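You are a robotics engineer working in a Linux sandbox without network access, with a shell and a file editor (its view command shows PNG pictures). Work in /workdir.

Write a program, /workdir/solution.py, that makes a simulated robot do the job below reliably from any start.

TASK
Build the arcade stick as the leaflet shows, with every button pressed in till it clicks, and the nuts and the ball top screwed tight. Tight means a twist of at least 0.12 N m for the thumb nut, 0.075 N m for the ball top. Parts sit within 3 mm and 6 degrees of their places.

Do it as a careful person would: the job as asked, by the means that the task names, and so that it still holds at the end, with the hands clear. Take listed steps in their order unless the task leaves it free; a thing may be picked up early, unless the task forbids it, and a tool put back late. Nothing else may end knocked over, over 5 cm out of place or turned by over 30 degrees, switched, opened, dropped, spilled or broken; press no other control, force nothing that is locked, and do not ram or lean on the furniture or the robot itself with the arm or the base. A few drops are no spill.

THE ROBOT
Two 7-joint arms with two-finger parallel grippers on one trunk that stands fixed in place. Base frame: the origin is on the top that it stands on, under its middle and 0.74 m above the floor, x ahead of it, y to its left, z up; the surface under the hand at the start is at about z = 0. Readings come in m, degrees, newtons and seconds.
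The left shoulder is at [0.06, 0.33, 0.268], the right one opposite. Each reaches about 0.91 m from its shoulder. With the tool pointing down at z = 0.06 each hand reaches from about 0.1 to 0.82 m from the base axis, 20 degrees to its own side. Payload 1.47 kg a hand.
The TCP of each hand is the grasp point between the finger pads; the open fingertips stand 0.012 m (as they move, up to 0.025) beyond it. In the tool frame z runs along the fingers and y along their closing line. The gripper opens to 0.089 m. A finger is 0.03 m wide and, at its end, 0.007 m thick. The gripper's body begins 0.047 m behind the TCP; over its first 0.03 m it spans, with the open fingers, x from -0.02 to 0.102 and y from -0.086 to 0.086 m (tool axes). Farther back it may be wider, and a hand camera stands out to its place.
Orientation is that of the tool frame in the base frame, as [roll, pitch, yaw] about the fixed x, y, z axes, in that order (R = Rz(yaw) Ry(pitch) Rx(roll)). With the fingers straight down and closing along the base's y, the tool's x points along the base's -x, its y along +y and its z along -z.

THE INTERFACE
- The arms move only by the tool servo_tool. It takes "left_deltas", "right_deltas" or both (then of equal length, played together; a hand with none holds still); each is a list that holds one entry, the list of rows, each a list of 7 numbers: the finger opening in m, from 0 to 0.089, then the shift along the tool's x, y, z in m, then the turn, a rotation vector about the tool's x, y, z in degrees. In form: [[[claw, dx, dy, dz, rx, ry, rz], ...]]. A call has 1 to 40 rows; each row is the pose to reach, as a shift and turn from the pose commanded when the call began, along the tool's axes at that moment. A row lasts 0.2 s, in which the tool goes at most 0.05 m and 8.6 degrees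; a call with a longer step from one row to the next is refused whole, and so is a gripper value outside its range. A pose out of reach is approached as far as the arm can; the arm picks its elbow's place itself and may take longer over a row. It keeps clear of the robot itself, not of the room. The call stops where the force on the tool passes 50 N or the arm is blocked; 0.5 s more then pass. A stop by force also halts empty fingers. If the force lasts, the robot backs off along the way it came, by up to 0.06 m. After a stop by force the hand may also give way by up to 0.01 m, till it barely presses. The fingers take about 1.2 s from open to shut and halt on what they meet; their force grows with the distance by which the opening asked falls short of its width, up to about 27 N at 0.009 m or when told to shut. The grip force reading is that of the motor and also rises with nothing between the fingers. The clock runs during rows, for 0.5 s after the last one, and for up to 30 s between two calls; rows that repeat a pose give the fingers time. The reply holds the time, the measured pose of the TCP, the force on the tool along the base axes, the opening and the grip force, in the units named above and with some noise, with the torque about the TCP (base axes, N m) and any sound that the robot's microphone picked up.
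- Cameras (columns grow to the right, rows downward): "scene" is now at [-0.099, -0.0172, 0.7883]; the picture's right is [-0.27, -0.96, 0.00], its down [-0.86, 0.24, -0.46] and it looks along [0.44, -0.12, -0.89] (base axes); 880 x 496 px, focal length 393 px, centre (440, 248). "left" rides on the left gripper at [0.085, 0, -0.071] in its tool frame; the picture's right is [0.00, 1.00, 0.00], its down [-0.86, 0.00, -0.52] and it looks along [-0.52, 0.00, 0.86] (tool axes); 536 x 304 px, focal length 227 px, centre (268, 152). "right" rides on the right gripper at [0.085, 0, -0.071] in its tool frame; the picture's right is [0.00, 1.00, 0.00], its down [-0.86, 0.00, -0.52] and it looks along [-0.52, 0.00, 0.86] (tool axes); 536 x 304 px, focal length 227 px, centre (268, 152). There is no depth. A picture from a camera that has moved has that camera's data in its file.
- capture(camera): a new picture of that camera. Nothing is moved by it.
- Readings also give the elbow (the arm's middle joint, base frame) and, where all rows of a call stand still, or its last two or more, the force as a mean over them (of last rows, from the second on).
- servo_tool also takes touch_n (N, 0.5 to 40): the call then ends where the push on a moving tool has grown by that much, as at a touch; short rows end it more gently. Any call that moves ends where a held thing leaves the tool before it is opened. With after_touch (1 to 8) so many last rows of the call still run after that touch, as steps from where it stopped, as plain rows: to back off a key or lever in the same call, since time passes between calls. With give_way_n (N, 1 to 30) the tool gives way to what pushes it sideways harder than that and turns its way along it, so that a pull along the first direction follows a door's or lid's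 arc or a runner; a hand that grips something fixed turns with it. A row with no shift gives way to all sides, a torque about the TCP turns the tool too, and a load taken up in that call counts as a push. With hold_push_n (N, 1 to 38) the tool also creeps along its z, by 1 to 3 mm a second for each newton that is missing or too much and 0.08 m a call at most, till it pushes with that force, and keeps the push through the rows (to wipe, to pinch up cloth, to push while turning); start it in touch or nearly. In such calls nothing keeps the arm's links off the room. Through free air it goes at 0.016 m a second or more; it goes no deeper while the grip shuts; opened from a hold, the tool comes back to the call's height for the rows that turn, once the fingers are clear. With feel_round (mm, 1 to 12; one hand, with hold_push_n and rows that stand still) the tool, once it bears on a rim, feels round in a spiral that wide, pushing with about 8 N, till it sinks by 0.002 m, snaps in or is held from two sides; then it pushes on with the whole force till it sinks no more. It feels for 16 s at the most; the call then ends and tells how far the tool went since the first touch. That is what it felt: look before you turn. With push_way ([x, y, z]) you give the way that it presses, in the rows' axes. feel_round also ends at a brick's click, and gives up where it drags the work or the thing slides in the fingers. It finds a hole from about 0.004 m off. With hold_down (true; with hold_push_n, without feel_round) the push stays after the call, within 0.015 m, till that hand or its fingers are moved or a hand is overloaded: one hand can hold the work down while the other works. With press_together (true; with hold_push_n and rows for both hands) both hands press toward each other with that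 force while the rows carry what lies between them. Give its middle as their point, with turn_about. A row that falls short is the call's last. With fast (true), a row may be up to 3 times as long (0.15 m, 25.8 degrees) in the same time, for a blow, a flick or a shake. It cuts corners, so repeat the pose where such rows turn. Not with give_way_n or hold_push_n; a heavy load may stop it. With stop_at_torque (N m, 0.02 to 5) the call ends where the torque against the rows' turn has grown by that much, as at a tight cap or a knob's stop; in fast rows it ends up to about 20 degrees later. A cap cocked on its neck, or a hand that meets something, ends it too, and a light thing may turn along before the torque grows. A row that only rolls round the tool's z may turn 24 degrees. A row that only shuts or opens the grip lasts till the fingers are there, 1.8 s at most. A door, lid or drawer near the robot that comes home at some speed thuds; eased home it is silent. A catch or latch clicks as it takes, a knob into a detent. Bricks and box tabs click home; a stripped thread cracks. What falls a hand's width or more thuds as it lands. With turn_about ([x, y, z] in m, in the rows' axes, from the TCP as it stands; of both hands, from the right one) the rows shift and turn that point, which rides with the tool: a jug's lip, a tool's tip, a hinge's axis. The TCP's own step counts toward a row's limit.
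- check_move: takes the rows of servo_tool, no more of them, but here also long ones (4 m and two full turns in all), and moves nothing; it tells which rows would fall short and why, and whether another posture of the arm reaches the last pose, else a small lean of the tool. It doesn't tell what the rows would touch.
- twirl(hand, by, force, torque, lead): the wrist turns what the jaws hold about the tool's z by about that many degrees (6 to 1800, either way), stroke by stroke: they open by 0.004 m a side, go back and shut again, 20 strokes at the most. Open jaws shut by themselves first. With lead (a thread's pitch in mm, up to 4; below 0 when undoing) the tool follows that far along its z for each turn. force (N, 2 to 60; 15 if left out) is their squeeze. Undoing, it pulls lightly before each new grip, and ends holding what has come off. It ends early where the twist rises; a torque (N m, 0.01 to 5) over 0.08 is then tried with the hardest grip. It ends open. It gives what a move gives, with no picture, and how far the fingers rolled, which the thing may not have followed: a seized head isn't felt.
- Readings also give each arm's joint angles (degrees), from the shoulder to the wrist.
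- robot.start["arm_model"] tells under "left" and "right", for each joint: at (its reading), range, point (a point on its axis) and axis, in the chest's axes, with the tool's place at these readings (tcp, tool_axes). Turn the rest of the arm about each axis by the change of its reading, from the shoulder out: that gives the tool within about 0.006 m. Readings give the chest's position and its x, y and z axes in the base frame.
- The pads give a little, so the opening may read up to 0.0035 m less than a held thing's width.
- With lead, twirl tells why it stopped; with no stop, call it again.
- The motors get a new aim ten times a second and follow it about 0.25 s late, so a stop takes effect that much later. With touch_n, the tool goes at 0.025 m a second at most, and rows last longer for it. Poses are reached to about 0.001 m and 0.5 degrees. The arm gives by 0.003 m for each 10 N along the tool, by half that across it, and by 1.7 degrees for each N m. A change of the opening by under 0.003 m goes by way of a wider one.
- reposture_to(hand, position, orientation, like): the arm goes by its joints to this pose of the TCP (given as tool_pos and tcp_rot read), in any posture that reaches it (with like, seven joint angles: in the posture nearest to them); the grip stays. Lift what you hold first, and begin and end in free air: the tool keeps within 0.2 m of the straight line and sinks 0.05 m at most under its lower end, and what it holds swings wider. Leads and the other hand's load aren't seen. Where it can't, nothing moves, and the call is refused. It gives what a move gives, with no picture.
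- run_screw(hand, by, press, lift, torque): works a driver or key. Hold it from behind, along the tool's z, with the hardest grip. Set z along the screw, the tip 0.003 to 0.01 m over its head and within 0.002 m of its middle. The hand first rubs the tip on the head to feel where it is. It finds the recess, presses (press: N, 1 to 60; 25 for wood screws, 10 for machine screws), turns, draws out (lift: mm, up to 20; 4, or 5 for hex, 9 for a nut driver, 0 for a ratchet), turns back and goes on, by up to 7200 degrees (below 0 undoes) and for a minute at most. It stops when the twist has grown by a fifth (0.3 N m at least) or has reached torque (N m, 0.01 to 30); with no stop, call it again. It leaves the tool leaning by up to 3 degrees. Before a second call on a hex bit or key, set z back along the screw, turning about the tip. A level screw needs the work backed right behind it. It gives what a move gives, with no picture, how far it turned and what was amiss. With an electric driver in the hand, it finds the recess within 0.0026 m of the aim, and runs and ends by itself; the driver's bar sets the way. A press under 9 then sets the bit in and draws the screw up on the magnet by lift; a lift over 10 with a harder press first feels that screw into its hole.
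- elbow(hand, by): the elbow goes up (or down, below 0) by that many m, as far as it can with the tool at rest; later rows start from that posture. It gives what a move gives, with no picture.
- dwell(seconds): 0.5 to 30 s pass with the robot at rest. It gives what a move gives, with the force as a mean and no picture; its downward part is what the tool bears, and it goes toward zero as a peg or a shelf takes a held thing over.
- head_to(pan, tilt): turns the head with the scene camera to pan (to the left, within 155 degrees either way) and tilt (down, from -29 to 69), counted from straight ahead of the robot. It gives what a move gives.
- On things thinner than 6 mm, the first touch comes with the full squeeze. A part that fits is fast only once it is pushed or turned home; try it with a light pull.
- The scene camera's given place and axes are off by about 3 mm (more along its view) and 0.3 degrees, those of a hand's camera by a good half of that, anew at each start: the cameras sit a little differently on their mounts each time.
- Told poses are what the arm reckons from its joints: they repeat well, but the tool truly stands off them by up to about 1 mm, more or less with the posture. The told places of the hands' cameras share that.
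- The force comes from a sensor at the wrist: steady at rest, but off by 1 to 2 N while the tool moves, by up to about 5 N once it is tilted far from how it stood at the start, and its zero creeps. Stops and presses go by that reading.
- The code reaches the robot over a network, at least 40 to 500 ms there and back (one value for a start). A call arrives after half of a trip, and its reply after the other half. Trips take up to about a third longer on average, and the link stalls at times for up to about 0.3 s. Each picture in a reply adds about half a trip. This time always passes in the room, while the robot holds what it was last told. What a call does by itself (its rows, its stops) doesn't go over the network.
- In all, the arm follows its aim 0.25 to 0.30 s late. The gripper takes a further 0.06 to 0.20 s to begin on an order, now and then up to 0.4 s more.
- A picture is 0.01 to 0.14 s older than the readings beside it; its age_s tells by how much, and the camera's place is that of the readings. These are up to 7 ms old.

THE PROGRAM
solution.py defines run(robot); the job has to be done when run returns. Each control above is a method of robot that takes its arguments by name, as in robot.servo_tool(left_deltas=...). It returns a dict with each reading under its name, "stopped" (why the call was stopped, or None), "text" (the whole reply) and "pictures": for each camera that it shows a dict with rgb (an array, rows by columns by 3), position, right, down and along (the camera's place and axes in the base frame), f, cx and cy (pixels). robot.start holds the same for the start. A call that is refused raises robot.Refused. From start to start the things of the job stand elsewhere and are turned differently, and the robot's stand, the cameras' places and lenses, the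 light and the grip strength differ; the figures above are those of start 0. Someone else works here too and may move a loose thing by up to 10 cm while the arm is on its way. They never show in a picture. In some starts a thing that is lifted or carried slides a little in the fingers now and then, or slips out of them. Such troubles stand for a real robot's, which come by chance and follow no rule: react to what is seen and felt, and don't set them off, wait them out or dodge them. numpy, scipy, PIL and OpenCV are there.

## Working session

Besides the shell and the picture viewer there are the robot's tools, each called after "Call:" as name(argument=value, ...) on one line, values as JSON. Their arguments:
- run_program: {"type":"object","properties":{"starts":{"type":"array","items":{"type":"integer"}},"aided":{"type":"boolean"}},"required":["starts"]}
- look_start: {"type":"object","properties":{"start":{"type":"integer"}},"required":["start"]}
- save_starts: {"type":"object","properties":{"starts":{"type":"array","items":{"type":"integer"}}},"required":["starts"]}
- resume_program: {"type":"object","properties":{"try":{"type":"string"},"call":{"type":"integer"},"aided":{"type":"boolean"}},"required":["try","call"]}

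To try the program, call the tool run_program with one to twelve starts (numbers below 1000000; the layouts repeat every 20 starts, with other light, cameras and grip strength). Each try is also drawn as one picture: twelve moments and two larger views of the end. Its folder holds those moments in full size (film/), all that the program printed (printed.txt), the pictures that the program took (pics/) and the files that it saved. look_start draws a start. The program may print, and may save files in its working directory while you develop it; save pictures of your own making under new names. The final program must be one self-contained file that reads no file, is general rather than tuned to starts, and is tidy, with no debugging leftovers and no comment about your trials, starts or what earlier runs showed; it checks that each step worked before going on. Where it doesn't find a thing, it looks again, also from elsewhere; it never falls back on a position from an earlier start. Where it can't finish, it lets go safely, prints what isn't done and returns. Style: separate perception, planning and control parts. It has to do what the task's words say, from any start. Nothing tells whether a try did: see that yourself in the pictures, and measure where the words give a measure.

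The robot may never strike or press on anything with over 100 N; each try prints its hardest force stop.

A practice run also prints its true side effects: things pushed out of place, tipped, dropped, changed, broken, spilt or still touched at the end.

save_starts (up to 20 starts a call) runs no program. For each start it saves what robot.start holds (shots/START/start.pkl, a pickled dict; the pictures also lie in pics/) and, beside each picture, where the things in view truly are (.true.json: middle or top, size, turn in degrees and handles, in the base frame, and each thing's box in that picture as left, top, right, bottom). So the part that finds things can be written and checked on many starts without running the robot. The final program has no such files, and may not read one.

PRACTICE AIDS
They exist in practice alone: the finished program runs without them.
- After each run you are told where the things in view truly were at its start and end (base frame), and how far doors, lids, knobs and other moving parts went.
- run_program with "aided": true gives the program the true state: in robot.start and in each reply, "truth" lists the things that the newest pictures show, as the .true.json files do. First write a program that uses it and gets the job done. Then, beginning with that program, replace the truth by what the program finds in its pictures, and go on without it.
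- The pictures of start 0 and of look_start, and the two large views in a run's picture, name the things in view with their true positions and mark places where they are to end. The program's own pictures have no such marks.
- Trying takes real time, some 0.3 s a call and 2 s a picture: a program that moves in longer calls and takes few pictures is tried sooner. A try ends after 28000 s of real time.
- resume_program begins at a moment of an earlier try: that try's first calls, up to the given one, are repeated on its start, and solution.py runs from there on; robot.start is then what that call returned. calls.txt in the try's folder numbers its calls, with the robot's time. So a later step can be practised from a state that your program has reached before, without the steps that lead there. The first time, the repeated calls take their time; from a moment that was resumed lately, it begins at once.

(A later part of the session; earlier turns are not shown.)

```bash
cd /workdir && cat src/grasps.py
```

```text
from planning import *
# ============================================================================
# Planning: grasps, seats and views
# ============================================================================

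@dataclass
class Handling:
    """How a kind is held and put in. Heights of the part's foot are over the table.

    width: what the grip reads on it; contact: height of the grip over its foot; depth: how far the fingertips reach below that;
    meets: foot height where it first can bear on something; enters: foot height to lower it to; seat: foot height when done.
    """
    width: float
    contact: float
    depth: float
    meets: float
    enters: float
    seat: float
    play: float = 0.014


HANDLING = {
    LEVER: Handling(0.052, 0.032, 0.007, 0.022, 0.008, 0.008),
    BOARD: Handling(0.040, 0.006, 0.004, 0.022, 0.013, 0.013),
    PANEL: Handling(0.0595, 0.003, 0.005, 0.063, 0.048, 0.048, play=0.0085),
    NUT: Handling(0.0195, 0.0105, 0.0065, 0.063, 0.056, 0.051),
    TEAL: Handling(0.0328, 0.022, 0.006, 0.051, 0.044, 0.030),
    ORANGE: Handling(0.0328, 0.022, 0.006, 0.051, 0.044, 0.030),
    WHITE: Handling(0.0268, 0.022, 0.006, 0.051, 0.044, 0.030),
    SLEEVE: Handling(0.0136, 0.030, 0.008, 0.091, 0.042, 0.042),
    WASHER: Handling(0.0375, 0.0012, 0.0032, 0.091, 0.0545, 0.051),
    BALL: Handling(0.0347, 0.0148, 0.0098, 0.091, 0.085, 0.082)}


LEANS = (-58, -53, -48, -35, -20, 20, 30, 36, 48)
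DRAG = 0.07
TIP_SQUEEZE = 0.004


def seat_at(kind, spot):
    """Where a part belongs, in the case's frame; `spot` is in mm."""
    return Pose([*np.array(spot) * MM, HANDLING[kind].seat])


def entry_to(kind, seat):
    """Where the fingers leave a part, before it is pressed or screwed home."""
    return seat.raised(HANDLING[kind].enters - HANDLING[kind].seat)


def fingers_at(point, R, width, depth, inset, floor):
    """The tool pose with axes R whose fingertips reach `depth` beyond `point` and stay above `floor`.

    Leaning fingers hold the point `inset` below their middle line.
    """
    lower_edge = np.sign(np.round(-R[2, 0], 3))
    tool = Pose(point - R @ (lower_edge * inset, 0, fingertip(width) - depth), R)
    return tool.raised(max(floor - lowest_finger(tool, width), 0))


def lowest_finger(tool, width):
    return tool([(x, 0, fingertip(width)) for x in (-FINGER_HALF_WIDTH, FINGER_HALF_WIDTH)])[:, 2].min()


def pinch(kind, pose, heading, pitch, inset=0.0, floor=0.0, width=None):
    """The tool pose that grips an upright part from outside."""
    handling = HANDLING[kind]
    depth = min(handling.depth, 0.005) if pitch else handling.depth
    floor += min(0.0015, handling.contact - 0.003)
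    return fingers_at(pose.raised(handling.contact).p, tool_down(heading, pitch), width or handling.width, depth, inset, floor)


def panel_pinch(pose, flipped, pitch):
    """The tool pose that dips a corner of each finger into a hole of the panel, to pinch the web between them."""
    back, front = WHITE_HOLES[0], ORANGE_HOLES[0]
    across = unit(back - front)
    middle = (back - 12.3 * across + front + 15.3 * across) / 2 * MM
    R = tool_down(bearing(across) - 90 + 180 * flipped, pitch if flipped else -pitch)
    dip = min(HANDLING[PANEL].depth, pose((*middle, PANEL.height))[2] - 0.0003)
    across_tip, along_edge = 0.002 / np.sin(np.radians(pitch)), 0.002 / np.cos(np.radians(pitch))
    bearing_point = ((FINGER_HALF_WIDTH - across_tip) * (1 if flipped else -1), 0, fingertip(0.061) - along_edge)
    return pose @ Pose(np.r_[middle, PANEL.height - dip + 0.004] - R @ bearing_point, R)


def grasps(kind, pose, pitches=(0,), inset=0.0, floor=0.0, width=None):
    """Tool poses that take an upright part, with their costs."""
    if kind is PANEL:
        return [(panel_pinch(pose, flipped, pitch), (pitch - 30) / 4 + 6 * flipped) for flipped in (0, 1) for pitch in (30, 36, 42)]
    headings = pose.yaw + np.arange(0, 360, {LEVER: 90, BOARD: 180}.get(kind, 15))
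    return [(pinch(kind, pose, heading, pitch, inset, floor, width), lean_cost(pitch)) for heading in headings for pitch in pitches]


def lean_cost(pitch):
    return abs(pitch) / 15 + (pitch < 0)


def closing_lines(kind, pose):
    """The ways to close the fingers on a part that lies any way: level lines, with the width and the point to grip at."""
    handling, axis = HANDLING[kind], pose.R[:, 2]
    waist = pose((0, 0, min(handling.contact, 0.022)))
    if kind.symmetry:
        ways = [([pose.R[:, k]], 2 * kind.half[k], waist) for k in (0, 1)]
    elif kind is BALL or abs(axis[2]) > 0.95:
        ways = [(rot_z(np.arange(0, 180, 15))[:, 0], handling.width, waist)]
    else:
        ways = [([unit(np.cross(UP, axis))], handling.width, waist), ([axis], kind.height, pose((0, 0, kind.height / 2)))]
    return [(lines, width, point) for lines, width, point in ways if abs(lines[0][2]) < 0.35]


def righting_grasps(kind, pose, lines, width, point, off_middle):
    """Tool poses that take a fallen part, the cheaper the more upright it can be set down from them."""
    floor, options = corners(kind, pose)[:, 2].min() + 0.0015, []
    for line, side, pitch, aside in itertools.product(lines, (90, -90), (0, *LEANS), {0, off_middle, -off_middle}):
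        tool = fingers_at(point + aside * np.cross(UP, line), tool_down(bearing(line) + side, pitch), width, 0.005, 0.004, floor)
        options.append((tool, lean_cost(pitch) + 300 * abs(aside) + footings(kind, tool, tool.inverse() @ pose)[0][1]))
    return options


@dataclass
class Manner:
    """A way to take a part: tool poses with costs, what the grip will read, and how much wider the fingers come down.

    Unless the manner is `direct`, the part has to be set down and taken anew. The grip may read less by `leeway`.
    The fingers are told to shut further by `squeeze`. With a `pull`, the part is not gripped but dragged that far under them.
    """
    options: list
    width: float
    play: float
    cost: float = 0.0
    direct: bool = False
    leeway: float = 0.0
    squeeze: float = 0.012
    pull: np.ndarray = None

    @property
    def least_cost(self):
        return self.cost + min(cost for _, cost in self.options)


def manners(part, reluctance):
    """The ways to take the part, the cheapest first; leaning to take an upright one costs `reluctance` more."""
    kind, pose, handling = part.kind, part.pose, HANDLING[part.kind]
    if kind is PANEL:
        return [Manner(grasps(kind, pose), handling.width, handling.play, direct=True)]
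    if not part.standing:
        return [Manner(righting_grasps(kind, pose, lines, width, point, 0.01 * bool(kind.symmetry)), width, play, cost)
                for play, cost in ((handling.play, 0), (0.007, 4)) for lines, width, point in closing_lines(kind, pose)]
    floor = pose.p[2] * part.fallen
    if kind is WASHER and part.fallen:
        return [Manner(grasps(kind, pose, floor=floor), handling.width, 0.01, direct=True, squeeze=TIP_SQUEEZE)]
    ways = [Manner(grasps(kind, pose, floor=floor), handling.width, handling.play, direct=True),
            Manner(grasps(kind, pose, LEANS, 0.007, floor), handling.width, handling.play, reluctance),
            Manner(grasps(kind, pose, LEANS, -0.007, floor), handling.width, 0.008, reluctance + 5)]
    if kind is BOARD:
        lengthwise = grasps(kind, pose @ upright((0, 0, 0), 90), (0, *LEANS), 0.007, floor, 2 * kind.half[0])
        ways.append(Manner(lengthwise, 2 * kind.half[0], 0.01, reluctance + 5))
    return ways


def makeshifts(scene, part):
    """Ways to get a part out of a tight spot: a grip across it at any angle, or else a drag."""
    kind, points = part.kind, corners(part.kind, part.pose)
    if kind.symmetry:
        return drags(scene, part) if kind is BOARD else []
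    lines = rot_z(np.arange(0, 180, 15))[:, 0]
    width, narrowest = np.ptp(points @ lines.T, axis=0).max(), min(HANDLING[kind].width, max(kind.height, 0.013))
    options = righting_grasps(kind, part.pose, lines, width, (points.min(0) + points.max(0)) / 2, 0.007)
    return [Manner(options, width, play, leeway=width - narrowest) for play in (0.014, 0.007)] + drags(scene, part)


def drags(scene, part):
    """Ways to drag a part over the table into the open."""
    middle, headings = corners(part.kind, part.pose).mean(0), []
    for heading in range(0, 360, 30):
        room = room_at(scene, middle + np.outer(np.linspace(0, DRAG, 9), rot_z(heading)[:, 0]), part)
        if room[0] > 0 and room.min() > min(room[0], part.kind.reach) - 0.003:
            headings.append((100 - 500 * min(room[-1], 0.08), heading))
    return [Manner(drag_poses(part, heading), SHUT, 0.0, cost, pull=DRAG * rot_z(heading)[:, 0]) for cost, heading in sorted(headings)[:3]]


def drag_poses(part, heading):
    """Tool poses that bear on a part with the shut fingers, which lean the way that it is to go; with their costs.

    They had best bear on its rear end; from its middle they tip it over, which also brings it nearer.
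    """
    points, tips = corners(part.kind, part.pose), block((-15, 15), (-9, 9), (fingertip(SHUT) / MM,))
    contacts = [(outermost(points, UP, 0.0007) + 0.004 * rot_z(heading)[:, 0], 6)]
    for aside in (0, -45, 45):
        ahead = rot_z(heading + aside)[:, 0]
        contacts.append((outermost(points, UP - 0.6 * ahead, 0.0007) + 0.004 * ahead, 8 * bool(aside and part.turn_shows)))
    options = []
    for turn, lean, roll in itertools.product(range(-12, 15, 4), (30, 55), range(0, 360, 5)):
        R = tool_down(heading + turn, -lean) @ rot_z(roll)
        corner = R @ outermost(tips, -R[2], 0.002)
        options += [(Pose(contact - corner, R), cost + lean / 15) for contact, cost in contacts]
    return options


def outermost(points, direction, within):
    """The middle of those points that lie farthest in this direction."""
    return points[points @ direction > (points @ direction).max() - within].mean(0)


def footings(kind, taken, in_hand):
    """Tool poses that let the held part go on the table at the origin, with their costs; the best first.

    It is stood upright if the hand stays clear of the table for that; else it gets a quarter turn, or lies as it was `taken`.
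    """
    lay = taken @ in_hand
    turns = [unit(np.cross(lay.R[:, 2], UP)) * lay.tilt] + [angle * taken.R[:, 1] for angle in (0, 90, -90) if lay.tilt > 25]
    options = []
    for turn in turns:
        pose = Pose(R=rot_vec(turn) @ lay.R)
        tool = pose.raised(-corners(kind, pose)[:, 2].min()) @ in_hand.inverse()
        palm = (tool(PALM_SPHERES[:, :3])[:, 2] - PALM_SPHERES[:, 3]).min()
        fall, lean = max(-lowest_finger(tool, HANDLING[kind].width), 0.018 - palm, 0), 180 - tool.tilt
        if not turn.any() or lean < 59 and fall < 0.014 and not 1 < pose.tilt < 60:
            options.append((tool.raised(fall), pose.tilt / 5 + lean / 30 + 200 * fall))
    return sorted(options, key=lambda option: option[1]) or [(taken.shifted(-lay.p * (1, 1, 0)), 40.0)]


def placings(kind, target, in_hand):
    """Tool poses that bring the held part to `target`."""
    return [target @ Pose(R=rot_z(turn)) @ in_hand.inverse() for turn in np.arange(0, 360, kind.symmetry or 15)]


def with_view_of(scene, tools):
    """Costs for tool poses over the case: the camera sees the open case best from its rim, the panel from its middle."""
    off_middle = [norm((tool(CAMERA_IN_TOOL.p) - scene.case.p)[:2]) for tool in tools]
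    return [(tool, 15 * off if scene.closed else 50 * max(0.095 - off, 0)) for tool, off in zip(tools, off_middle)]


def room_at(scene, points, without=None):
    """How far these places on the table are from the nearest thing."""
    solids = scene.solids(without) + [solid_of(CASE, scene.case)]
    return np.min([scene.room.distance(points * (1, 1, 0))] + [solid.plan_distance(points) for solid in solids], 0)


def free_spots(scene, kind, near):
    """Yields places on the table where there is room to stand a part, with their costs; the best first."""
    points = table_grid(0.0)[::6, ::6].reshape(-1, 3)
    points = points[(points[:, 0] > 0.13) & (points[:, 0] < 0.47) & (points[:, 1] > scene.room.wall_y + 0.15)]
    points = points[(norm(points[:, :2] - ARM_FOOT.centre) > 0.26) & (room_at(scene, points) > kind.reach + 0.012)]
    cost = 150 * np.maximum(kind.reach + 0.04 - room_at(scene, points), 0) + 3 * norm((points - near)[:, :2])
    given = []
    for k in np.argsort(cost):
        if all(norm(points[k] - spot) > 0.05 for spot in given):
            given.append(points[k])
            yield points[k], cost[k]


def load_spheres(kind, in_hand):
    """Spheres (tool frame) round a held part."""
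    if kind is PANEL:
        spheres = [(x, y, 0.0015, 0.018) for x in np.linspace(-0.1, 0.1, 7) for y in np.linspace(-0.065, 0.065, 5)]
    else:
        spheres = [(0, 0, kind.height / 2, max(kind.reach, kind.height / 2))]
    spheres = np.array(spheres)
    return np.c_[in_hand(spheres[:, :3]), spheres[:, 3]]


def views(target, distance, aside=(0,), best_pitch=-31):
    """Tool poses from which the camera sees `target`, by one of the angles `aside` off its middle, with their costs."""
    options = []
    for heading, pitch, angle in itertools.product(range(0, 360, 30), (-46, -31, -15, 0), aside):
        R = tool_down(heading, pitch)
        camera = Pose(R=R) @ CAMERA_IN_TOOL
        cost = abs(pitch - best_pitch) / 10 + abs(angle) / 12 + abs(best_pitch) / 10 * abs(np.sin(np.radians(heading)))
        options.append((Pose(target - distance * camera.R @ rot_y(angle)[:, 2] - camera.p, R), cost))
    return options
```

```bash
cd /workdir && cat src/job.py
```

```text
from skills import *
# ============================================================================
# Control: the job
# ============================================================================

STEPS = ([(LEVER, LEVER_AT), (BOARD, BOARD_AT), (PANEL, (0, 0))] + [(NUT, stud) for stud in STUDS]
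         + [(kind, hole) for kind, holes in ((TEAL, TEAL_HOLES), (ORANGE, ORANGE_HOLES), (WHITE, WHITE_HOLES)) for hole in holes]
         + [(SLEEVE, LEVER_AT), (WASHER, LEVER_AT), (BALL, LEVER_AT)])


class Job:
    """Surveys the table and mounts the parts in the leaflet's order."""

    IDLE_POSTURE = np.array([-25.0, -30, 0, 125, 0, 85, 0])
    ATTEMPTS = 6
    PATIENCE = 600.0

    def __init__(self, robot):
        self.link = Link(robot)
        self.arm, self.idle_arm = Arm(self.link, 'right'), Arm(self.link, 'left')
        spheres = self.arm.spheres()
        nearest_wall = min((spheres[:, 1] - spheres[:, 3]).min() - 0.005, self.arm.kin.shoulder[1] - 0.15)
        self.scene = Scene(Room(nearest_wall, [(-1.0, 1.0, 0.48)]))
        self.worker = None
        self.tried = None
        self.deadline = 0.0

    def run(self):
        try:
            self.park_idle_arm()
            self.persist(self.survey)
            for kind, spot in STEPS:
                log('STEP', kind.name, spot, self.link.calls, self.link.reply['time'])  # DEV
                self.persist(self.mount, kind, seat_at(kind, spot))
            print('The arcade stick is built.')
        except (Trouble, self.link.robot.Refused) as trouble:
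            left = ', '.join(kind.name for kind, _ in STEPS[len(self.scene.mounted):])
            print(f'Stopped because {trouble}. Not done: {left}.')
        self.withdraw()

    def persist(self, step, *arguments):
        """Runs a step; where it goes wrong, lifts the hand clear and runs it again."""
        self.deadline = self.link.reply['time'] + self.PATIENCE
        for attempt in range(self.ATTEMPTS):
            try:
                if attempt:
                    self.worker.rise_to(0.17)
                return step(*arguments)
            except (Trouble, self.link.robot.Refused) as trouble:
                log('TROUBLE', trouble, self.link.calls)  # DEV
                if attempt == self.ATTEMPTS - 1 or self.link.reply['time'] > self.deadline:
                    raise

    def mind_the_time(self):
        if self.link.reply['time'] > self.deadline:
            raise Trouble('a step makes no headway')

    # ---- finding things ----

    def park_idle_arm(self):
        planner = Planner(self.idle_arm.kin, self.scene, np.vstack([HEAD_POLE, self.arm.spheres()]))
        for q in planner.route(self.idle_arm.q, self.IDLE_POSTURE, FULL_OPEN, self.scene.solids()) or [self.IDLE_POSTURE]:
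            self.idle_arm.reposture(q)
        self.worker = Worker(self.link, self.scene, self.arm, self.idle_arm)

    def survey(self):
        """Finds the wall, the leaflets and the case, sets the camera by the panel, and maps the parts."""
        pictures = self.find_room()
        closer = list(self.sweep())
        pictures += closer
        self.scene.room.leaflets = find_leaflets(pictures, 0.45) or self.scene.room.leaflets
        self.scene.case, self.scene.loose = None, []
        panel = find_panel(pictures, least=0.2)
        if panel is None:
            raise Trouble('the panel was not found')
        self.worker.calibrate(panel.pose)
        for picture in pictures:
            picture.correct(self.worker.correction)
        case = find_case(pictures)
        if case is None:
            raise Trouble('the case was not found')
        self.scene.case = case.pose
        self.scene.room.wall_y = find_wall(closer, self.scene.room.wall_y + 0.025) or self.scene.room.wall_y
        for picture in pictures:
            self.scene.update(picture, PANEL)
        further = self.sweep(0.05)
        while any(map(self.scene.lacking, LOOSE_KINDS)) and (picture := next(further, None)):
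            self.scene.update(picture)
        log('room', self.scene.room.wall_y, np.array(self.scene.room.leaflets).tolist(), 'case', self.scene.case.p / MM, self.scene.case.yaw)  # DEV
        for kind in LOOSE_KINDS: log('  ', kind.name, kind.count, [(*(p.pose.p[:2] / MM).round().astype(int).tolist(), round(p.merit, 2)) for p in self.scene.loose if p.kind is kind])  # DEV

    def find_room(self):
        pictures, beyond = [], self.arm.kin.shoulder[1] - 0.09
        self.arm.grip(SHUT)
        for y, distance in ((-0.3, 0.45), (-0.5, 0.5)):
            pictures.append(self.worker.picture_from((0.33, y, 0), distance))
            wall = find_wall(pictures, beyond)
            if wall is not None:
                break
        self.scene.room = Room(-0.85 if wall is None else wall + 0.005, find_leaflets(pictures, 0.45) or self.scene.room.leaflets)
        return pictures

    def look_at(self, places, opening):
        """Yields pictures from above those of these places that the arm can reach."""
        for x, y in places:
            self.mind_the_time()
            if picture := self.worker.look(views(np.array([x, y, 0]), 0.29), opening):
                yield picture

    def sweep(self, shift=0.0):
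        """Yields pictures that cover the table from the wall to the far side of the kit."""
        rows = self.scene.room.wall_y + np.array([0.61, 0.375, 0.14]) + shift
        return self.look_at([(0.4 - shift, y) for y in rows] + [(0.14 + shift, y) for y in rows[::-1]], SHUT)

    def examine(self, picture, kind, near=None):
        """Looks closely at what may be a stray part of this kind in the picture; returns whether one was found."""
        fresh = (place for place in self.scene.strays(picture, kind, near) if not self.scene.is_decoy(kind, place))
        for place in itertools.islice(fresh, 2):
            if self.scene.identify(self.worker.pictures_round(place, 0.19 + kind.reach), kind, place):
                log('   ', truth(self.worker, kind, self.scene.loose[-1].pose))  # DEV
                return True
        return False

    def seek_lost(self, kind):
        """Looks for the part round the place where it was lost."""
        near, self.worker.lost_at = self.worker.lost_at, None
        log('SEEK', kind.name, near[:2] / MM, self.link.calls)  # DEV
        for picture in self.look_at(near[:2] + [(0, 0), (0.08, -0.08), (-0.08, 0.08)], FULL_OPEN):
            if self.examine(picture, kind, near):
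                return

    # ---- mounting ----

    def go_for(self, kind, reluctance):
        """Hovers over a part of this kind; where none is known or in reach, looks the table over from several places."""
        if self.worker.lost_at is not None:
            self.seek_lost(kind)
        sweeps = itertools.chain(self.sweep(0.05), self.sweep())
        out_of_reach = []
        while True:
            parts = [part for part in self.scene.candidates(kind) if part not in out_of_reach]
            sure = [part for part in parts if part.kind is kind and part.merit > 0.8]
            for part, ways in itertools.chain(((part, manners(part, reluctance)) for part in parts),
                                              ((part, makeshifts(self.scene, part)) for part in sure)):
                if reached := self.worker.approach(part, ways):
                    return (part, *reached)
            out_of_reach += parts
            picture = next(sweeps, None)
            if picture is None:
                self.scene.doubt()
                raise Trouble(f'no {kind.name} is to be seen within reach')
            self.scene.update(picture)
            if self.scene.lacking(kind):
                self.examine(picture, kind)

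    def fetch(self, kind):
        """Ends with a part of this kind held the way it is put in."""
        reluctance = 3
        for _ in range(8):
            part, site, manner = self.go_for(kind, reluctance)
            if part.kind is not kind:
                self.scene.update(self.worker.picture())
            elif self.worker.take(part, site, manner):
                if manner.direct:
                    return
                self.worker.set_down()
                reluctance = 20
        raise Trouble(f'the {kind.name} could not be taken')

    def mount(self, kind, seat):
        """Puts a part into its seat, unless an earlier attempt left it there, makes it fast and checks it."""
        worker, clicks, pose = self.worker, self.link.clicks, None
        if self.tried is seat and worker.load is None:
            site, stroke, pose = self.revisit(kind, seat)
        if pose is None:
            if worker.load is None:
                self.fetch(kind)
            self.tried = seat
            site, stroke = worker.insert(seat)
            pose = self.arm.pose @ worker.load.in_hand
            if kind not in THREADS:
                worker.release(0.005 if kind is BOARD else 0.007)
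        if kind in THREADS:
            worker.screw(kind, pose, stroke)
        elif kind in BUTTONS:
            worker.press(pose.raised(seat.p[2] - pose.p[2]), clicks)
        worker.rise_to(site.work.p[2] + 0.04)
        picture = worker.picture()
        if kind is not PANEL:
            self.scene.track_case(picture.without(self.scene.showing(kind, seat)))
        felt_home = kind in THREADS or kind in BUTTONS
        if self.scene.locate(picture, kind, seat) is None:  # DEV
            log('   DOUBT', truth(worker, kind, self.scene.case @ seat))  # DEV
        if not felt_home and self.scene.locate(picture, kind, seat) is None:
            raise Trouble(f'the {kind.name} is not in its seat')
        self.scene.mounted.append((kind, seat))
        worker.lost_at = None
        worker.rise_to(site.hover.p[2])

    def revisit(self, kind, seat):
        """Looks whether the last attempt left the part in its seat. Returns the site, the stroke, and its pose or None."""
        worker = self.worker
        for _ in range(2):
            site, stroke = worker.hover_over(kind, seat)
            picture = worker.picture()
            if kind is PANEL or worker.sight_case(picture.without(self.scene.showing(kind, seat))):
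                break
        pose = self.scene.locate(picture, kind, seat) or self.scene.locate(picture, kind, entry_to(kind, seat))
        if pose is None:
            self.tried = None
            if worker.lost_at is None and self.scene.lacking(kind):
                worker.lose(kind, (self.scene.case @ seat).p)
        return site, stroke, pose

    def withdraw(self):
        """Leaves the hand empty and high above the work."""
        try:
            if self.worker.load is not None:
                self.worker.set_down()
            self.worker.rise_to(0.2)
        except (Trouble, self.link.robot.Refused) as trouble:
            print(f'The hand could not withdraw: {trouble}.')


def run(robot):
    Job(robot).run()
```

```bash
cd /workdir && cat src/skills.py
```

```text
from control import *
# ============================================================================
# Control: the skills of the working hand
# ============================================================================

@dataclass
class Load:
    """The part in the hand, its pose in the tool frame, and the tool's pose when it was taken."""
    kind: Kind
    in_hand: Pose
    taken: Pose


@dataclass
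class Thread:
    """A screwed part's pitch (m), its squeeze (m) while it is run down, and the twist (N m) to tighten it to."""
    lead: float
    squeeze: float
    twist: float


THREADS = {NUT: Thread(0.0008, 0.0045, 0.18), BALL: Thread(0.001, 0.004, 0.13)}


class Worker:
    """The right hand with its camera: goes places, looks, takes parts and puts them in.

    `lost_at` is the place round which a part has to be sought, after it fell or was not where it had been.
    """

    CARRY_HEIGHT = 0.13
    PICK_RISE = 0.095
    STROKES = (280.0, 160.0)
    DABS = [0.35 * MM * np.sqrt(k) * rot_z(137.5 * k)[:, 0] for k in range(18)]

    def __init__(self, link, scene, arm, idle_arm):
        self.link = link
        self.scene = scene
        self.arm = arm
        self.idle_arm = idle_arm
        self.planner = Planner(arm.kin, scene, np.vstack([HEAD_POLE, idle_arm.spheres()]))
        self.correction = np.zeros(7)
        self.load = None
        self.lost_at = None

    # ---- looking ----

    def picture(self):
        self.link.call('dwell', seconds=0.5)
        shot = self.link.call('capture', camera=self.arm.side)['pictures'][self.arm.side]
        links = self.arm.spheres()[:len(self.arm.kin.link_of)]
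        fingers = [self.arm.pose(piece) for piece in finger_pieces(self.arm.width)]
        log('  picture', self.link.calls, self.link.reply['time'], self.arm.pose.p / MM, self.arm.q.round())  # DEV
        dump(self, shot)  # DEV
        return Picture(shot, self.correction, np.vstack([self.planner.rest_of_robot, links]), fingers)

    def picture_from(self, target, distance):
        aside = (-38, 38) if self.load and self.load.kind is PANEL else (0,)
        self.visit(views(np.asarray(target, float), distance, aside), self.arm.width, 0.0)
        return self.picture()

    def look(self, options, opening):
        """A picture from one of these tool poses, with the fingers at `opening`; None if the arm can't get to any."""
        if self.arm.opening > opening:
            self.arm.grip(opening)
        plan = self.plan(options, opening, 0.0)
        if plan is None:
            return None
        self.travel(*plan)
        if self.arm.opening < opening:
            self.arm.grip(opening)
        return self.picture()

    def pictures_round(self, target, distance):
        """Up to three close pictures of a place, each from another side."""
        options, pictures = views(target, distance, (0, -32, 32), best_pitch=0), []
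        options = [(tool, cost + 10 * self.scene.behind_case(target, tool(CAMERA_IN_TOOL.p))) for tool, cost in options]
        while options and len(pictures) < 3 and (picture := self.look(options, FULL_OPEN)):
            pictures.append(picture)
            options = [(tool, cost) for tool, cost in options if norm(tool(CAMERA_IN_TOOL.p) - picture.eye) > 0.6 * distance]
        return pictures

    def calibrate(self, panel):
        """Finds how the camera truly sits on the hand, from pictures of the panel taken while the tool rolls."""
        spots = [panel((x, y, 0.13)) for x in (-0.03, 0.03) for y in (-0.03, 0.03)]
        self.visit([(Pose(p, tool_down(heading)), 0.0) for p in spots for heading in range(0, 360, 30)], FULL_OPEN, 0.0, spin=110)
        pictures = []
        for turn in (-110, 110, 110):
            self.arm.play(self.arm.roll(turn), FULL_OPEN)
            pictures.append(self.picture())
        self.arm.play(self.arm.roll(-110))
        fit = fit_camera(pictures)
        if fit is not None: log('calibration', pictures[0].correction, fit.pose.p / MM, fit.pose.yaw, fit.quality, fit.seen)  # DEV
        if fit is None or fit.quality < 0.55:
            raise Trouble('the panel was not seen well enough to set the camera by')
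        self.correction = pictures[0].correction
        self.scene.add_panel(fit)

    # ---- going places ----

    def plan(self, options, width, rise, spin=0.0, without=None, slanted=False, pull=None):
        """The best site among `options` that there is a route to, and that route; or None."""
        load = self.load and load_spheres(self.load.kind, self.load.in_hand)
        sites = self.planner.sites(options, self.arm.q, width, self.scene.solids(without), rise, load, spin, slanted, pull)
        plans = []
        for site in itertools.islice(sites, 8):
            if any(other.cost <= site.cost for other, _ in plans):
                break
            route = self.planner.route(self.arm.q, site.q, max(width, self.arm.width), self.scene.solids(), load)
            if route is not None:
                site.cost += (norm(np.diff([self.arm.q, *route], axis=0)).sum() - norm(site.q - self.arm.q)) / 50
                plans.append((site, route))
        return min(plans, key=lambda plan: plan[0].cost, default=None)

    def travel(self, site, route):
        for q in route:
            self.go_by_joints(q, site.hover if q is route[-1] else None)
        return site

    def go_by_joints(self, q, pose=None, halvings=3):
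        """One leg of a route. A leg that is refused is cut in two; from one that is blocked, the arm backs out."""
        start = self.arm.q
        try:
            stopped = self.arm.reposture(q, pose)
        except self.link.robot.Refused:
            log('   refused', self.arm.q.round(), q.round())  # DEV
            if not halvings:
                self.planner.shunned.append(q)
                raise
            self.go_by_joints((start + q) / 2, None, halvings - 1)
            return self.go_by_joints(q, pose, halvings - 1)
        if np.abs(self.arm.q - q).max() > 12 or stopped: log('   posture off', self.arm.q.round(1), q.round())  # DEV
        self.check(None)
        if stopped:
            self.planner.shunned.append(q)
            self.arm.reposture(self.arm.q + (start - self.arm.q) * min(1.0, 15 / np.abs(start - self.arm.q).max(initial=1)))
            self.check(stopped)
        if norm(np.subtract(*self.arm.kin.spheres([self.arm.q, q], PALM_SPHERES)[0])).max() > 0.08:
            self.planner.shunned.append(q)
            raise Trouble('the arm took another posture than planned')

    def visit(self, options, width, rise, spin=0.0):
        """Goes to hover over one of the tool poses in `options`."""
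        plan = self.plan(options, width, rise, spin)
        if plan is None:
            raise Trouble('there is no free way to the place')
        return self.travel(*plan)

    def check(self, stopped):
        """Makes sure that a move through free air ended well and that the load is still there."""
        if self.load and self.arm.width < self.arm.opening + 0.0012:
            kind = self.load.kind
            self.lose(kind, (self.arm.pose @ self.load.in_hand).p)
            self.arm.grip(self.arm.opening + 0.018)
            raise Trouble(f'the {kind.name} slipped out of the fingers')
        if stopped:
            self.planner.shunned += [self.arm.q] * ('left the tool' not in stopped)
            raise Trouble(f'the arm was stopped: {stopped}')

    def lose(self, kind, place):
        """Notes that a part lies somewhere round `place`, in any stance."""
        self.load, self.lost_at = None, place * (1, 1, 0)
        self.scene.upset.add(kind)

    def rise_to(self, height, way_up=UP):
        """Lifts the tool till the TCP is at `height`, or as far as the arm can."""
        if height > self.arm.aim.p[2]:
            stopped = self.arm.shift((height - self.arm.aim.p[2]) * way_up, step=0.025)
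            self.check(None if stopped == OUT_OF_REACH else stopped)

    def sink(self, goal, free, touch, way_up=UP, step=0.004):
        """Goes over `goal`, then down: briskly till `free` above it, and on by feel. Returns the height that is left."""
        height = self.arm.aim.p[2] - goal.p[2]
        free = min(free, height)
        self.check(self.arm.move(goal.shifted(height * way_up), goal.shifted(free * way_up), step=0.02))
        aim = self.arm.aim_for(goal)
        stopped = self.arm.move(aim.shifted(max(free - 0.002, 0) * way_up), aim, step=step, touch_n=touch)
        left = self.arm.pose.p[2] - goal.p[2]
        self.check(stopped if stopped == OUT_OF_REACH and left > 0.0035 else None)
        return left

    # ---- taking and setting down ----

    def approach(self, part, ways):
        """Hovers over the part, ready to take it in the best of these ways; returns the site and that manner, or None."""
        plans = []
        for manner in ways:
            if all(cost > manner.least_cost + 2 for cost, *_ in plans):
                plan = self.plan(manner.options, manner.width + manner.play, self.PICK_RISE, 0.0, part, not manner.direct, manner.pull)
                plans += [(plan[0].cost + manner.cost, plan, manner)] if plan else []
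        if not plans:
            log(' no grasp', part.kind.name, part.pose.p / MM)  # DEV
            return None
        _, plan, manner = min(plans, key=lambda entry: entry[0])
        opening = manner.width + manner.play
        if self.arm.opening > opening:
            self.arm.grip(opening)
        site = self.travel(*plan)
        if self.arm.opening < opening:
            self.arm.grip(opening)
        log(' approach', part.kind.name, part.pose.p / MM, 'leaning' * (not manner.direct), round(180 - site.work.tilt), round(site.cost, 1), manner.width, manner.play, manner.leeway, manner.pull)  # DEV
        return site, manner

    def take(self, part, site, manner):
        """Looks at the part from the site and lifts or drags it; returns whether it is in the hand."""
        kind, expected, opening = part.kind, part.pose, self.arm.opening
        part = self.scene.confirm(self.picture(), part)
        if part is None:
            log('   not there')  # DEV
            self.lost_at = expected.p * (1, 1, 0) if self.scene.lacking(kind) else None
            return False
        turn = float(wrap(Pose(R=part.pose.R @ expected.R.T).yaw, kind.symmetry or 360)) if part.turn_shows else 0.0
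        motion = upright(part.pose.p, turn) @ Pose(-expected.p)
        goal = motion @ site.work
        log('   seen', part.pose.p / MM, round(turn, 1), round(part.merit, 2), truth(self, kind, part.pose))  # DEV
        if abs(turn) > 12 or not self.planner.can_sink(self.arm.q, goal.p - site.hover.p, site.way_up, opening, self.scene.solids(part)):
            log('   replan')  # DEV
            self.planner.bumped += [goal] * (abs(turn) < 2 and norm(goal.p - site.work.p) < 0.001)
            return False
        if self.sink(goal, max(part.solids()[0].top - lowest_finger(goal, manner.width), 0) + 0.014, 5, site.way_up) > 0.003:
            log('   sink short', (self.arm.pose.p - goal.p) / MM)  # DEV
            self.planner.bumped.append(goal)
        elif manner.pull is not None:
            self.drag(manner.pull)
        else:
            self.arm.grip(manner.width - manner.leeway - manner.squeeze)
            log('   grip', self.arm.width, (self.arm.pose.p - goal.p) / MM)  # DEV
            if abs(self.arm.width - manner.width + manner.leeway / 2) < manner.leeway / 2 + (0.003 if part.standing else 0.005):
                self.load = Load(kind, self.arm.pose.inverse() @ motion @ expected, self.arm.pose)
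            else:
                self.arm.grip(opening)
        self.scene.take(part)
        if self.load is None:
            self.lose(kind, part.pose.p + self.arm.pose.p - goal.p)
        self.rise_to(site.hover.p[2], site.way_up)
        return self.load is not None

    def drag(self, pull):
        """Bears lightly on what lies under the fingertips and draws it along."""
        start = self.arm.aim
        rows = [start] * 5 + self.arm.line(start, start.shifted(pull), 0.0025)
        self.arm.play(rows, hold_push_n=6, push_way=(-UP @ start.R).tolist())
        log('   dragged', (self.arm.pose.p - start.p) / MM, self.arm.force, self.arm.q.round())  # DEV

    def release(self, play):
        self.load = None
        self.arm.grip(self.arm.width + play)

    def set_down(self):
        """Lays the panel back on its stand, and any other part on a free spot of the table, as upright as it can."""
        load, play = self.load, HANDLING[self.load.kind].play
        if load.kind is PANEL and PANEL in self.scene.homes:
            site = self.visit([(self.scene.homes[PANEL] @ load.in_hand.inverse(), 0.0)], self.arm.width + play, self.PICK_RISE)
        else:
            site = self.hover_over_free_spot(play)
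        self.sink(site.work.raised(-0.002), 0.014, 3)
        pose = self.arm.pose @ load.in_hand
        log('   set down', pose.p / MM, round(pose.tilt), round(180 - site.work.tilt), 'fall', round(corners(load.kind, pose)[:, 2].min() / MM, 1))  # DEV
        self.release(play)
        if load.kind in self.scene.upset:
            self.lose(load.kind, pose.p)
        else:
            self.scene.loose.append(Part(load.kind, upright(pose.p * (1, 1, 0), pose.yaw), 2.0, 0.002, fallen=load.kind in STAND_HEIGHT))
        self.rise_to(site.hover.p[2], site.way_up)

    def hover_over_free_spot(self, play):
        kind, in_hand = self.load.kind, self.load.in_hand
        for _ in range(3):
            plans = (self.plan(options, self.arm.width + play, self.PICK_RISE)
                     for tool, _ in footings(kind, self.load.taken, in_hand) for options in self.handy_places(tool))
            plan = next(filter(None, plans), None)
            if plan is None:
                break
            site = self.travel(*plan)
            self.scene.update(self.past_load(self.picture()), kind)
            if room_at(self.scene, (site.work @ in_hand).p) > kind.reach + 0.01:
                return site
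        raise Trouble('there is no free spot on the table')

    def handy_places(self, footing):
        """Yields batches of tool poses that leave the part on free spots, turned so that it is easy to take again."""
        kind, in_hand, options = self.load.kind, self.load.in_hand, []
        turns = np.arange(0, 360, 30)
        spots = itertools.islice(free_spots(self.scene, kind, self.arm.pose.p), 16)
        for count, (spot, cost) in enumerate(spots, 1):
            tools = [upright(spot, turn) @ footing for turn in turns]
            parts = [Part(kind, tool @ in_hand, 2.0, 0.001) for tool in tools]
            efforts = np.array([self.effort(part) for part in parts] if parts[0].turn_shows else [self.effort(parts[0])] * len(turns))
            efforts = (np.roll(efforts, 1) + 2 * efforts + np.roll(efforts, -1)) / 4
            options += [(tool, cost + effort) for tool, effort in zip(tools, efforts) if effort < 5]
            if options and count % 4 == 0:
                yield options
                options = []

    def effort(self, part):
        """How much harder than at its best the part would be to take where it lies, up to a limit."""
        manner = min(manners(part, 20), key=lambda manner: manner.least_cost)
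        best = [(tool, cost + manner.cost - manner.least_cost) for tool, cost in manner.options if cost + manner.cost < manner.least_cost + 4]
        sites = self.planner.sites(best, None, manner.width + manner.play, self.scene.solids(), self.PICK_RISE, slanted=not manner.direct)
        return min([12.0] + [site.cost for site in itertools.islice(sites, 1)])

    def past_load(self, picture):
        """The picture with the held part masked out."""
        return picture.without(self.load.kind.shape.placed(self.arm.pose @ self.load.in_hand).pieces) if self.load else picture

    # ---- putting in ----

    def sight_load(self, picture):
        """Measures how the part lies in the fingers; one that hangs askew is set down."""
        kind, tool = self.load.kind, self.arm.pose
        fit = sight_held(picture, kind, tool @ self.load.in_hand)
        log('   held', ((tool.inverse() @ fit.pose).p - self.load.in_hand.p) / MM, fit.pose.p / MM, round(fit.pose.yaw, 1), 'lean', round(fit.pose.tilt, 1), round(fit.quality, 2), round(fit.seen, 2), truth(self, kind, fit.pose))  # DEV
        if fit.quality > 0.3:
            self.load.in_hand = tool.inverse() @ fit.pose
        if fit.quality <= 0.3 or fit.pose.tilt > 5:
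            self.put_aside(f'the {kind.name} hangs askew in the fingers')

    def put_aside(self, reason):
        """Sets the held part down, to be looked at and taken anew."""
        self.scene.upset.add(self.load.kind)
        self.set_down()
        raise Trouble(reason)

    def sight_case(self, picture):
        """Brings the case's pose up to date; returns False if it had to be sought anew from above."""
        if self.scene.track_case(self.past_load(picture)):
            return True
        for x, y in ((0, 0), (0.05, 0.07), (0.05, -0.07)):
            if self.scene.refind_case(self.past_load(self.picture_from(self.scene.case.p + (x, y, 0), 0.36))):
                return False
        raise Trouble('the case is not to be seen')

    def hover_over(self, kind, seat):
        """Goes over a seat, with its part or without. Returns the site and the stroke that the tool is free to roll there."""
        handling, entry = HANDLING[kind], self.scene.case @ entry_to(kind, seat)
        tools = placings(kind, entry, self.load.in_hand) if self.load else [tool for tool, _ in grasps(kind, entry)]
        options, width = with_view_of(self.scene, tools), handling.width + (0.009 if kind in THREADS else 0.002)
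        plans = [(self.plan(options, width, self.CARRY_HEIGHT - handling.enters, stroke / 2), stroke)
                 for stroke in (self.STROKES if kind in THREADS else (0.0,))]
        plans = [(plan[0].cost - stroke / 40, plan, stroke) for plan, stroke in plans if plan]
        if not plans:
            raise Trouble(f'there is no free way to the seat of the {kind.name}')
        _, plan, stroke = min(plans, key=lambda entry: entry[0])
        log(' hover', kind.name, round(plan[0].cost, 1), stroke)  # DEV
        return self.travel(*plan), stroke

    def insert(self, seat):
        """Lowers the held part into its seat, as far as it goes in the fingers. Returns the site and the stroke."""
        kind, site = self.load.kind, None
        entry = entry_to(kind, seat)
        for _ in range(3):
            if site is None:
                if kind is PANEL and not self.peek_past_panel(entry):
                    continue
                site, stroke = self.hover_over(kind, seat)
            picture = self.picture()
            self.sight_load(picture)
            if kind is not PANEL and not self.sight_case(picture):
                site = None
                continue
            if kind is WASHER:
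                self.scene.track_shaft(self.past_load(picture))
            held, target = self.arm.pose @ self.load.in_hand, self.scene.case @ entry.shifted(self.scene.shaft_shift)
            turn = float(wrap(target.yaw - held.yaw, kind.symmetry)) if kind.symmetry else 0.0
            goal = upright(target.p, turn) @ Pose(-held.p) @ Pose(self.arm.pose.p, self.arm.aim.R)
            if self.lower_in(goal):
                return site, stroke
            self.rise_to(site.hover.p[2])
        return self.put_aside(f'the {kind.name} does not go in')

    def peek_past_panel(self, entry):
        """The held panel hides the case from above, so the case is sighted from beside it, unless the panel fills the view."""
        if self.load.in_hand.inverse()(CAMERA_IN_TOOL.p)[2] < 0.07:
            return True
        shifts = [(0, 0.11, 0), (0, -0.11, 0), (0.12, 0, 0)]
        options = [(self.scene.case @ entry.shifted(shift) @ self.load.in_hand.inverse(), 0.0) for shift in shifts]
        self.visit([(tool.raised(self.CARRY_HEIGHT - entry.p[2]), cost) for tool, cost in options], self.arm.width, 0.0)
        return self.sight_case(self.picture())

    def lower_in(self, goal):
        """Sinks the part to `goal`; where it catches on a rim, pushes a little harder and then feels round for the way in."""
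        def left():
            self.check(None)
            return self.arm.pose.p[2] - goal.p[2]

        handling, beyond, near_enough, on_a_rim = HANDLING[self.load.kind], 0.001, 0.0028, 0.0045
        free = handling.meets - handling.enters + beyond + 0.007
        if self.load.kind is WASHER:
            return self.dab_in(goal, free)
        self.sink(goal.raised(-beyond), free, 3)
        for feel in (False, True):
            if left() > near_enough or not feel: log('   left', round(left() / MM, 1), (self.arm.pose.p - goal.p)[:2] / MM, truth(self, self.load.kind, self.arm.pose @ self.load.in_hand))  # DEV
            if feel and left() > on_a_rim:
                self.arm.play([self.arm.aim] * 2, hold_push_n=8, feel_round=3, push_way=(-UP @ self.arm.aim.R).tolist())
            if left() > near_enough:
                self.arm.shift(-(left() + beyond) * UP, step=0.002, touch_n=7)
        return left() < near_enough

    def dab_in(self, goal, free):
        """Tries spots round `goal` with light touches till the washer, too thin to be rubbed round, goes over the sleeve."""
        rim = HANDLING[SLEEVE].seat + SLEEVE.height - HANDLING[WASHER].enters
        self.sink(goal.raised(rim + 0.004), free - rim - 0.004, 2.5)
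        for shift in self.DABS:
            left = self.sink(goal.shifted(shift), free, 2.5, step=0.002)
            log('   dab', shift / MM, round(left / MM, 1), (self.arm.pose.p - goal.p)[:2] / MM, truth(self, WASHER, self.arm.pose @ self.load.in_hand))  # DEV
            if left < rim - 0.008:
                return True
            self.rise_to(goal.p[2] + max(left, rim) + 0.004)
        return False

    def press(self, button, clicks):
        """Presses the button that rests in its hole with the shut fingers; `clicks` were heard before it was put there."""
        over = Pose(button.raised(TEAL.height + fingertip(SHUT)).p, self.arm.aim.R)
        self.check(self.arm.move(over.raised(0.022), step=0.02))
        self.arm.grip(SHUT)
        for force in (7, 14, 25):
            left = self.sink(over.raised(-0.012), 0.019, force) - 0.012
            log('   press', force, self.link.clicks - clicks, round(left / MM, 1))  # DEV
            self.check(self.arm.move(over.raised(0.007), step=0.01))
            if self.link.clicks > clicks:
                break
        if abs(left) > 0.0025:
            raise Trouble('the button did not go home')

    def screw(self, kind, pose, stroke):
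        """Runs the part that stands on its thread at `pose` down stroke by stroke, and tightens it."""
        handling, thread = HANDLING[kind], THREADS[kind]
        loose, middle = handling.width + 0.009, Pose(pinch(kind, pose, 0, 0).p, self.arm.aim.R)
        way = pose.p[2] - handling.seat
        self.load = None
        self.arm.grip(loose)
        if self.sink(middle, 0.02, 5) > 0.003:
            raise Trouble(f'the fingers do not get round the {kind.name}')

        def roll_back_to(angle):
            now = (middle.inverse() @ self.arm.aim).yaw
            self.check(self.arm.play(self.arm.roll(angle - now, start=middle @ Pose(R=rot_z(now))), loose))

        for _ in range(int(1.7 * (handling.enters - handling.seat) / thread.lead * 360 / stroke) + 3):
            roll_back_to(-stroke / 2)
            stopped = self.arm.play(self.arm.roll(stroke, thread.lead * (way > 0)), handling.width - thread.squeeze, stop_at_torque=0.07)
            if abs(self.arm.width - handling.width) > 0.003:
                raise Trouble(f'the {kind.name} is not between the fingers')
            advance = thread.lead * (way > 0) * ((middle.inverse() @ self.arm.aim).yaw + stroke / 2) / 360
            middle, way = middle.raised(-advance), way - advance
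            if stopped:
                log('   strokes', _ + 1, round(way / MM, 1), truth(self, kind, self.arm.pose))  # DEV
                roll_back_to(-stroke / 4)
                reply = self.arm.call('twirl', by=60, force=15, torque=thread.twist, lead=thread.lead / MM)
                self.arm.grip(loose)
                if 'rose to the torque' in reply['text']:
                    return
        raise Trouble(f'the {kind.name} does not get tight')
```

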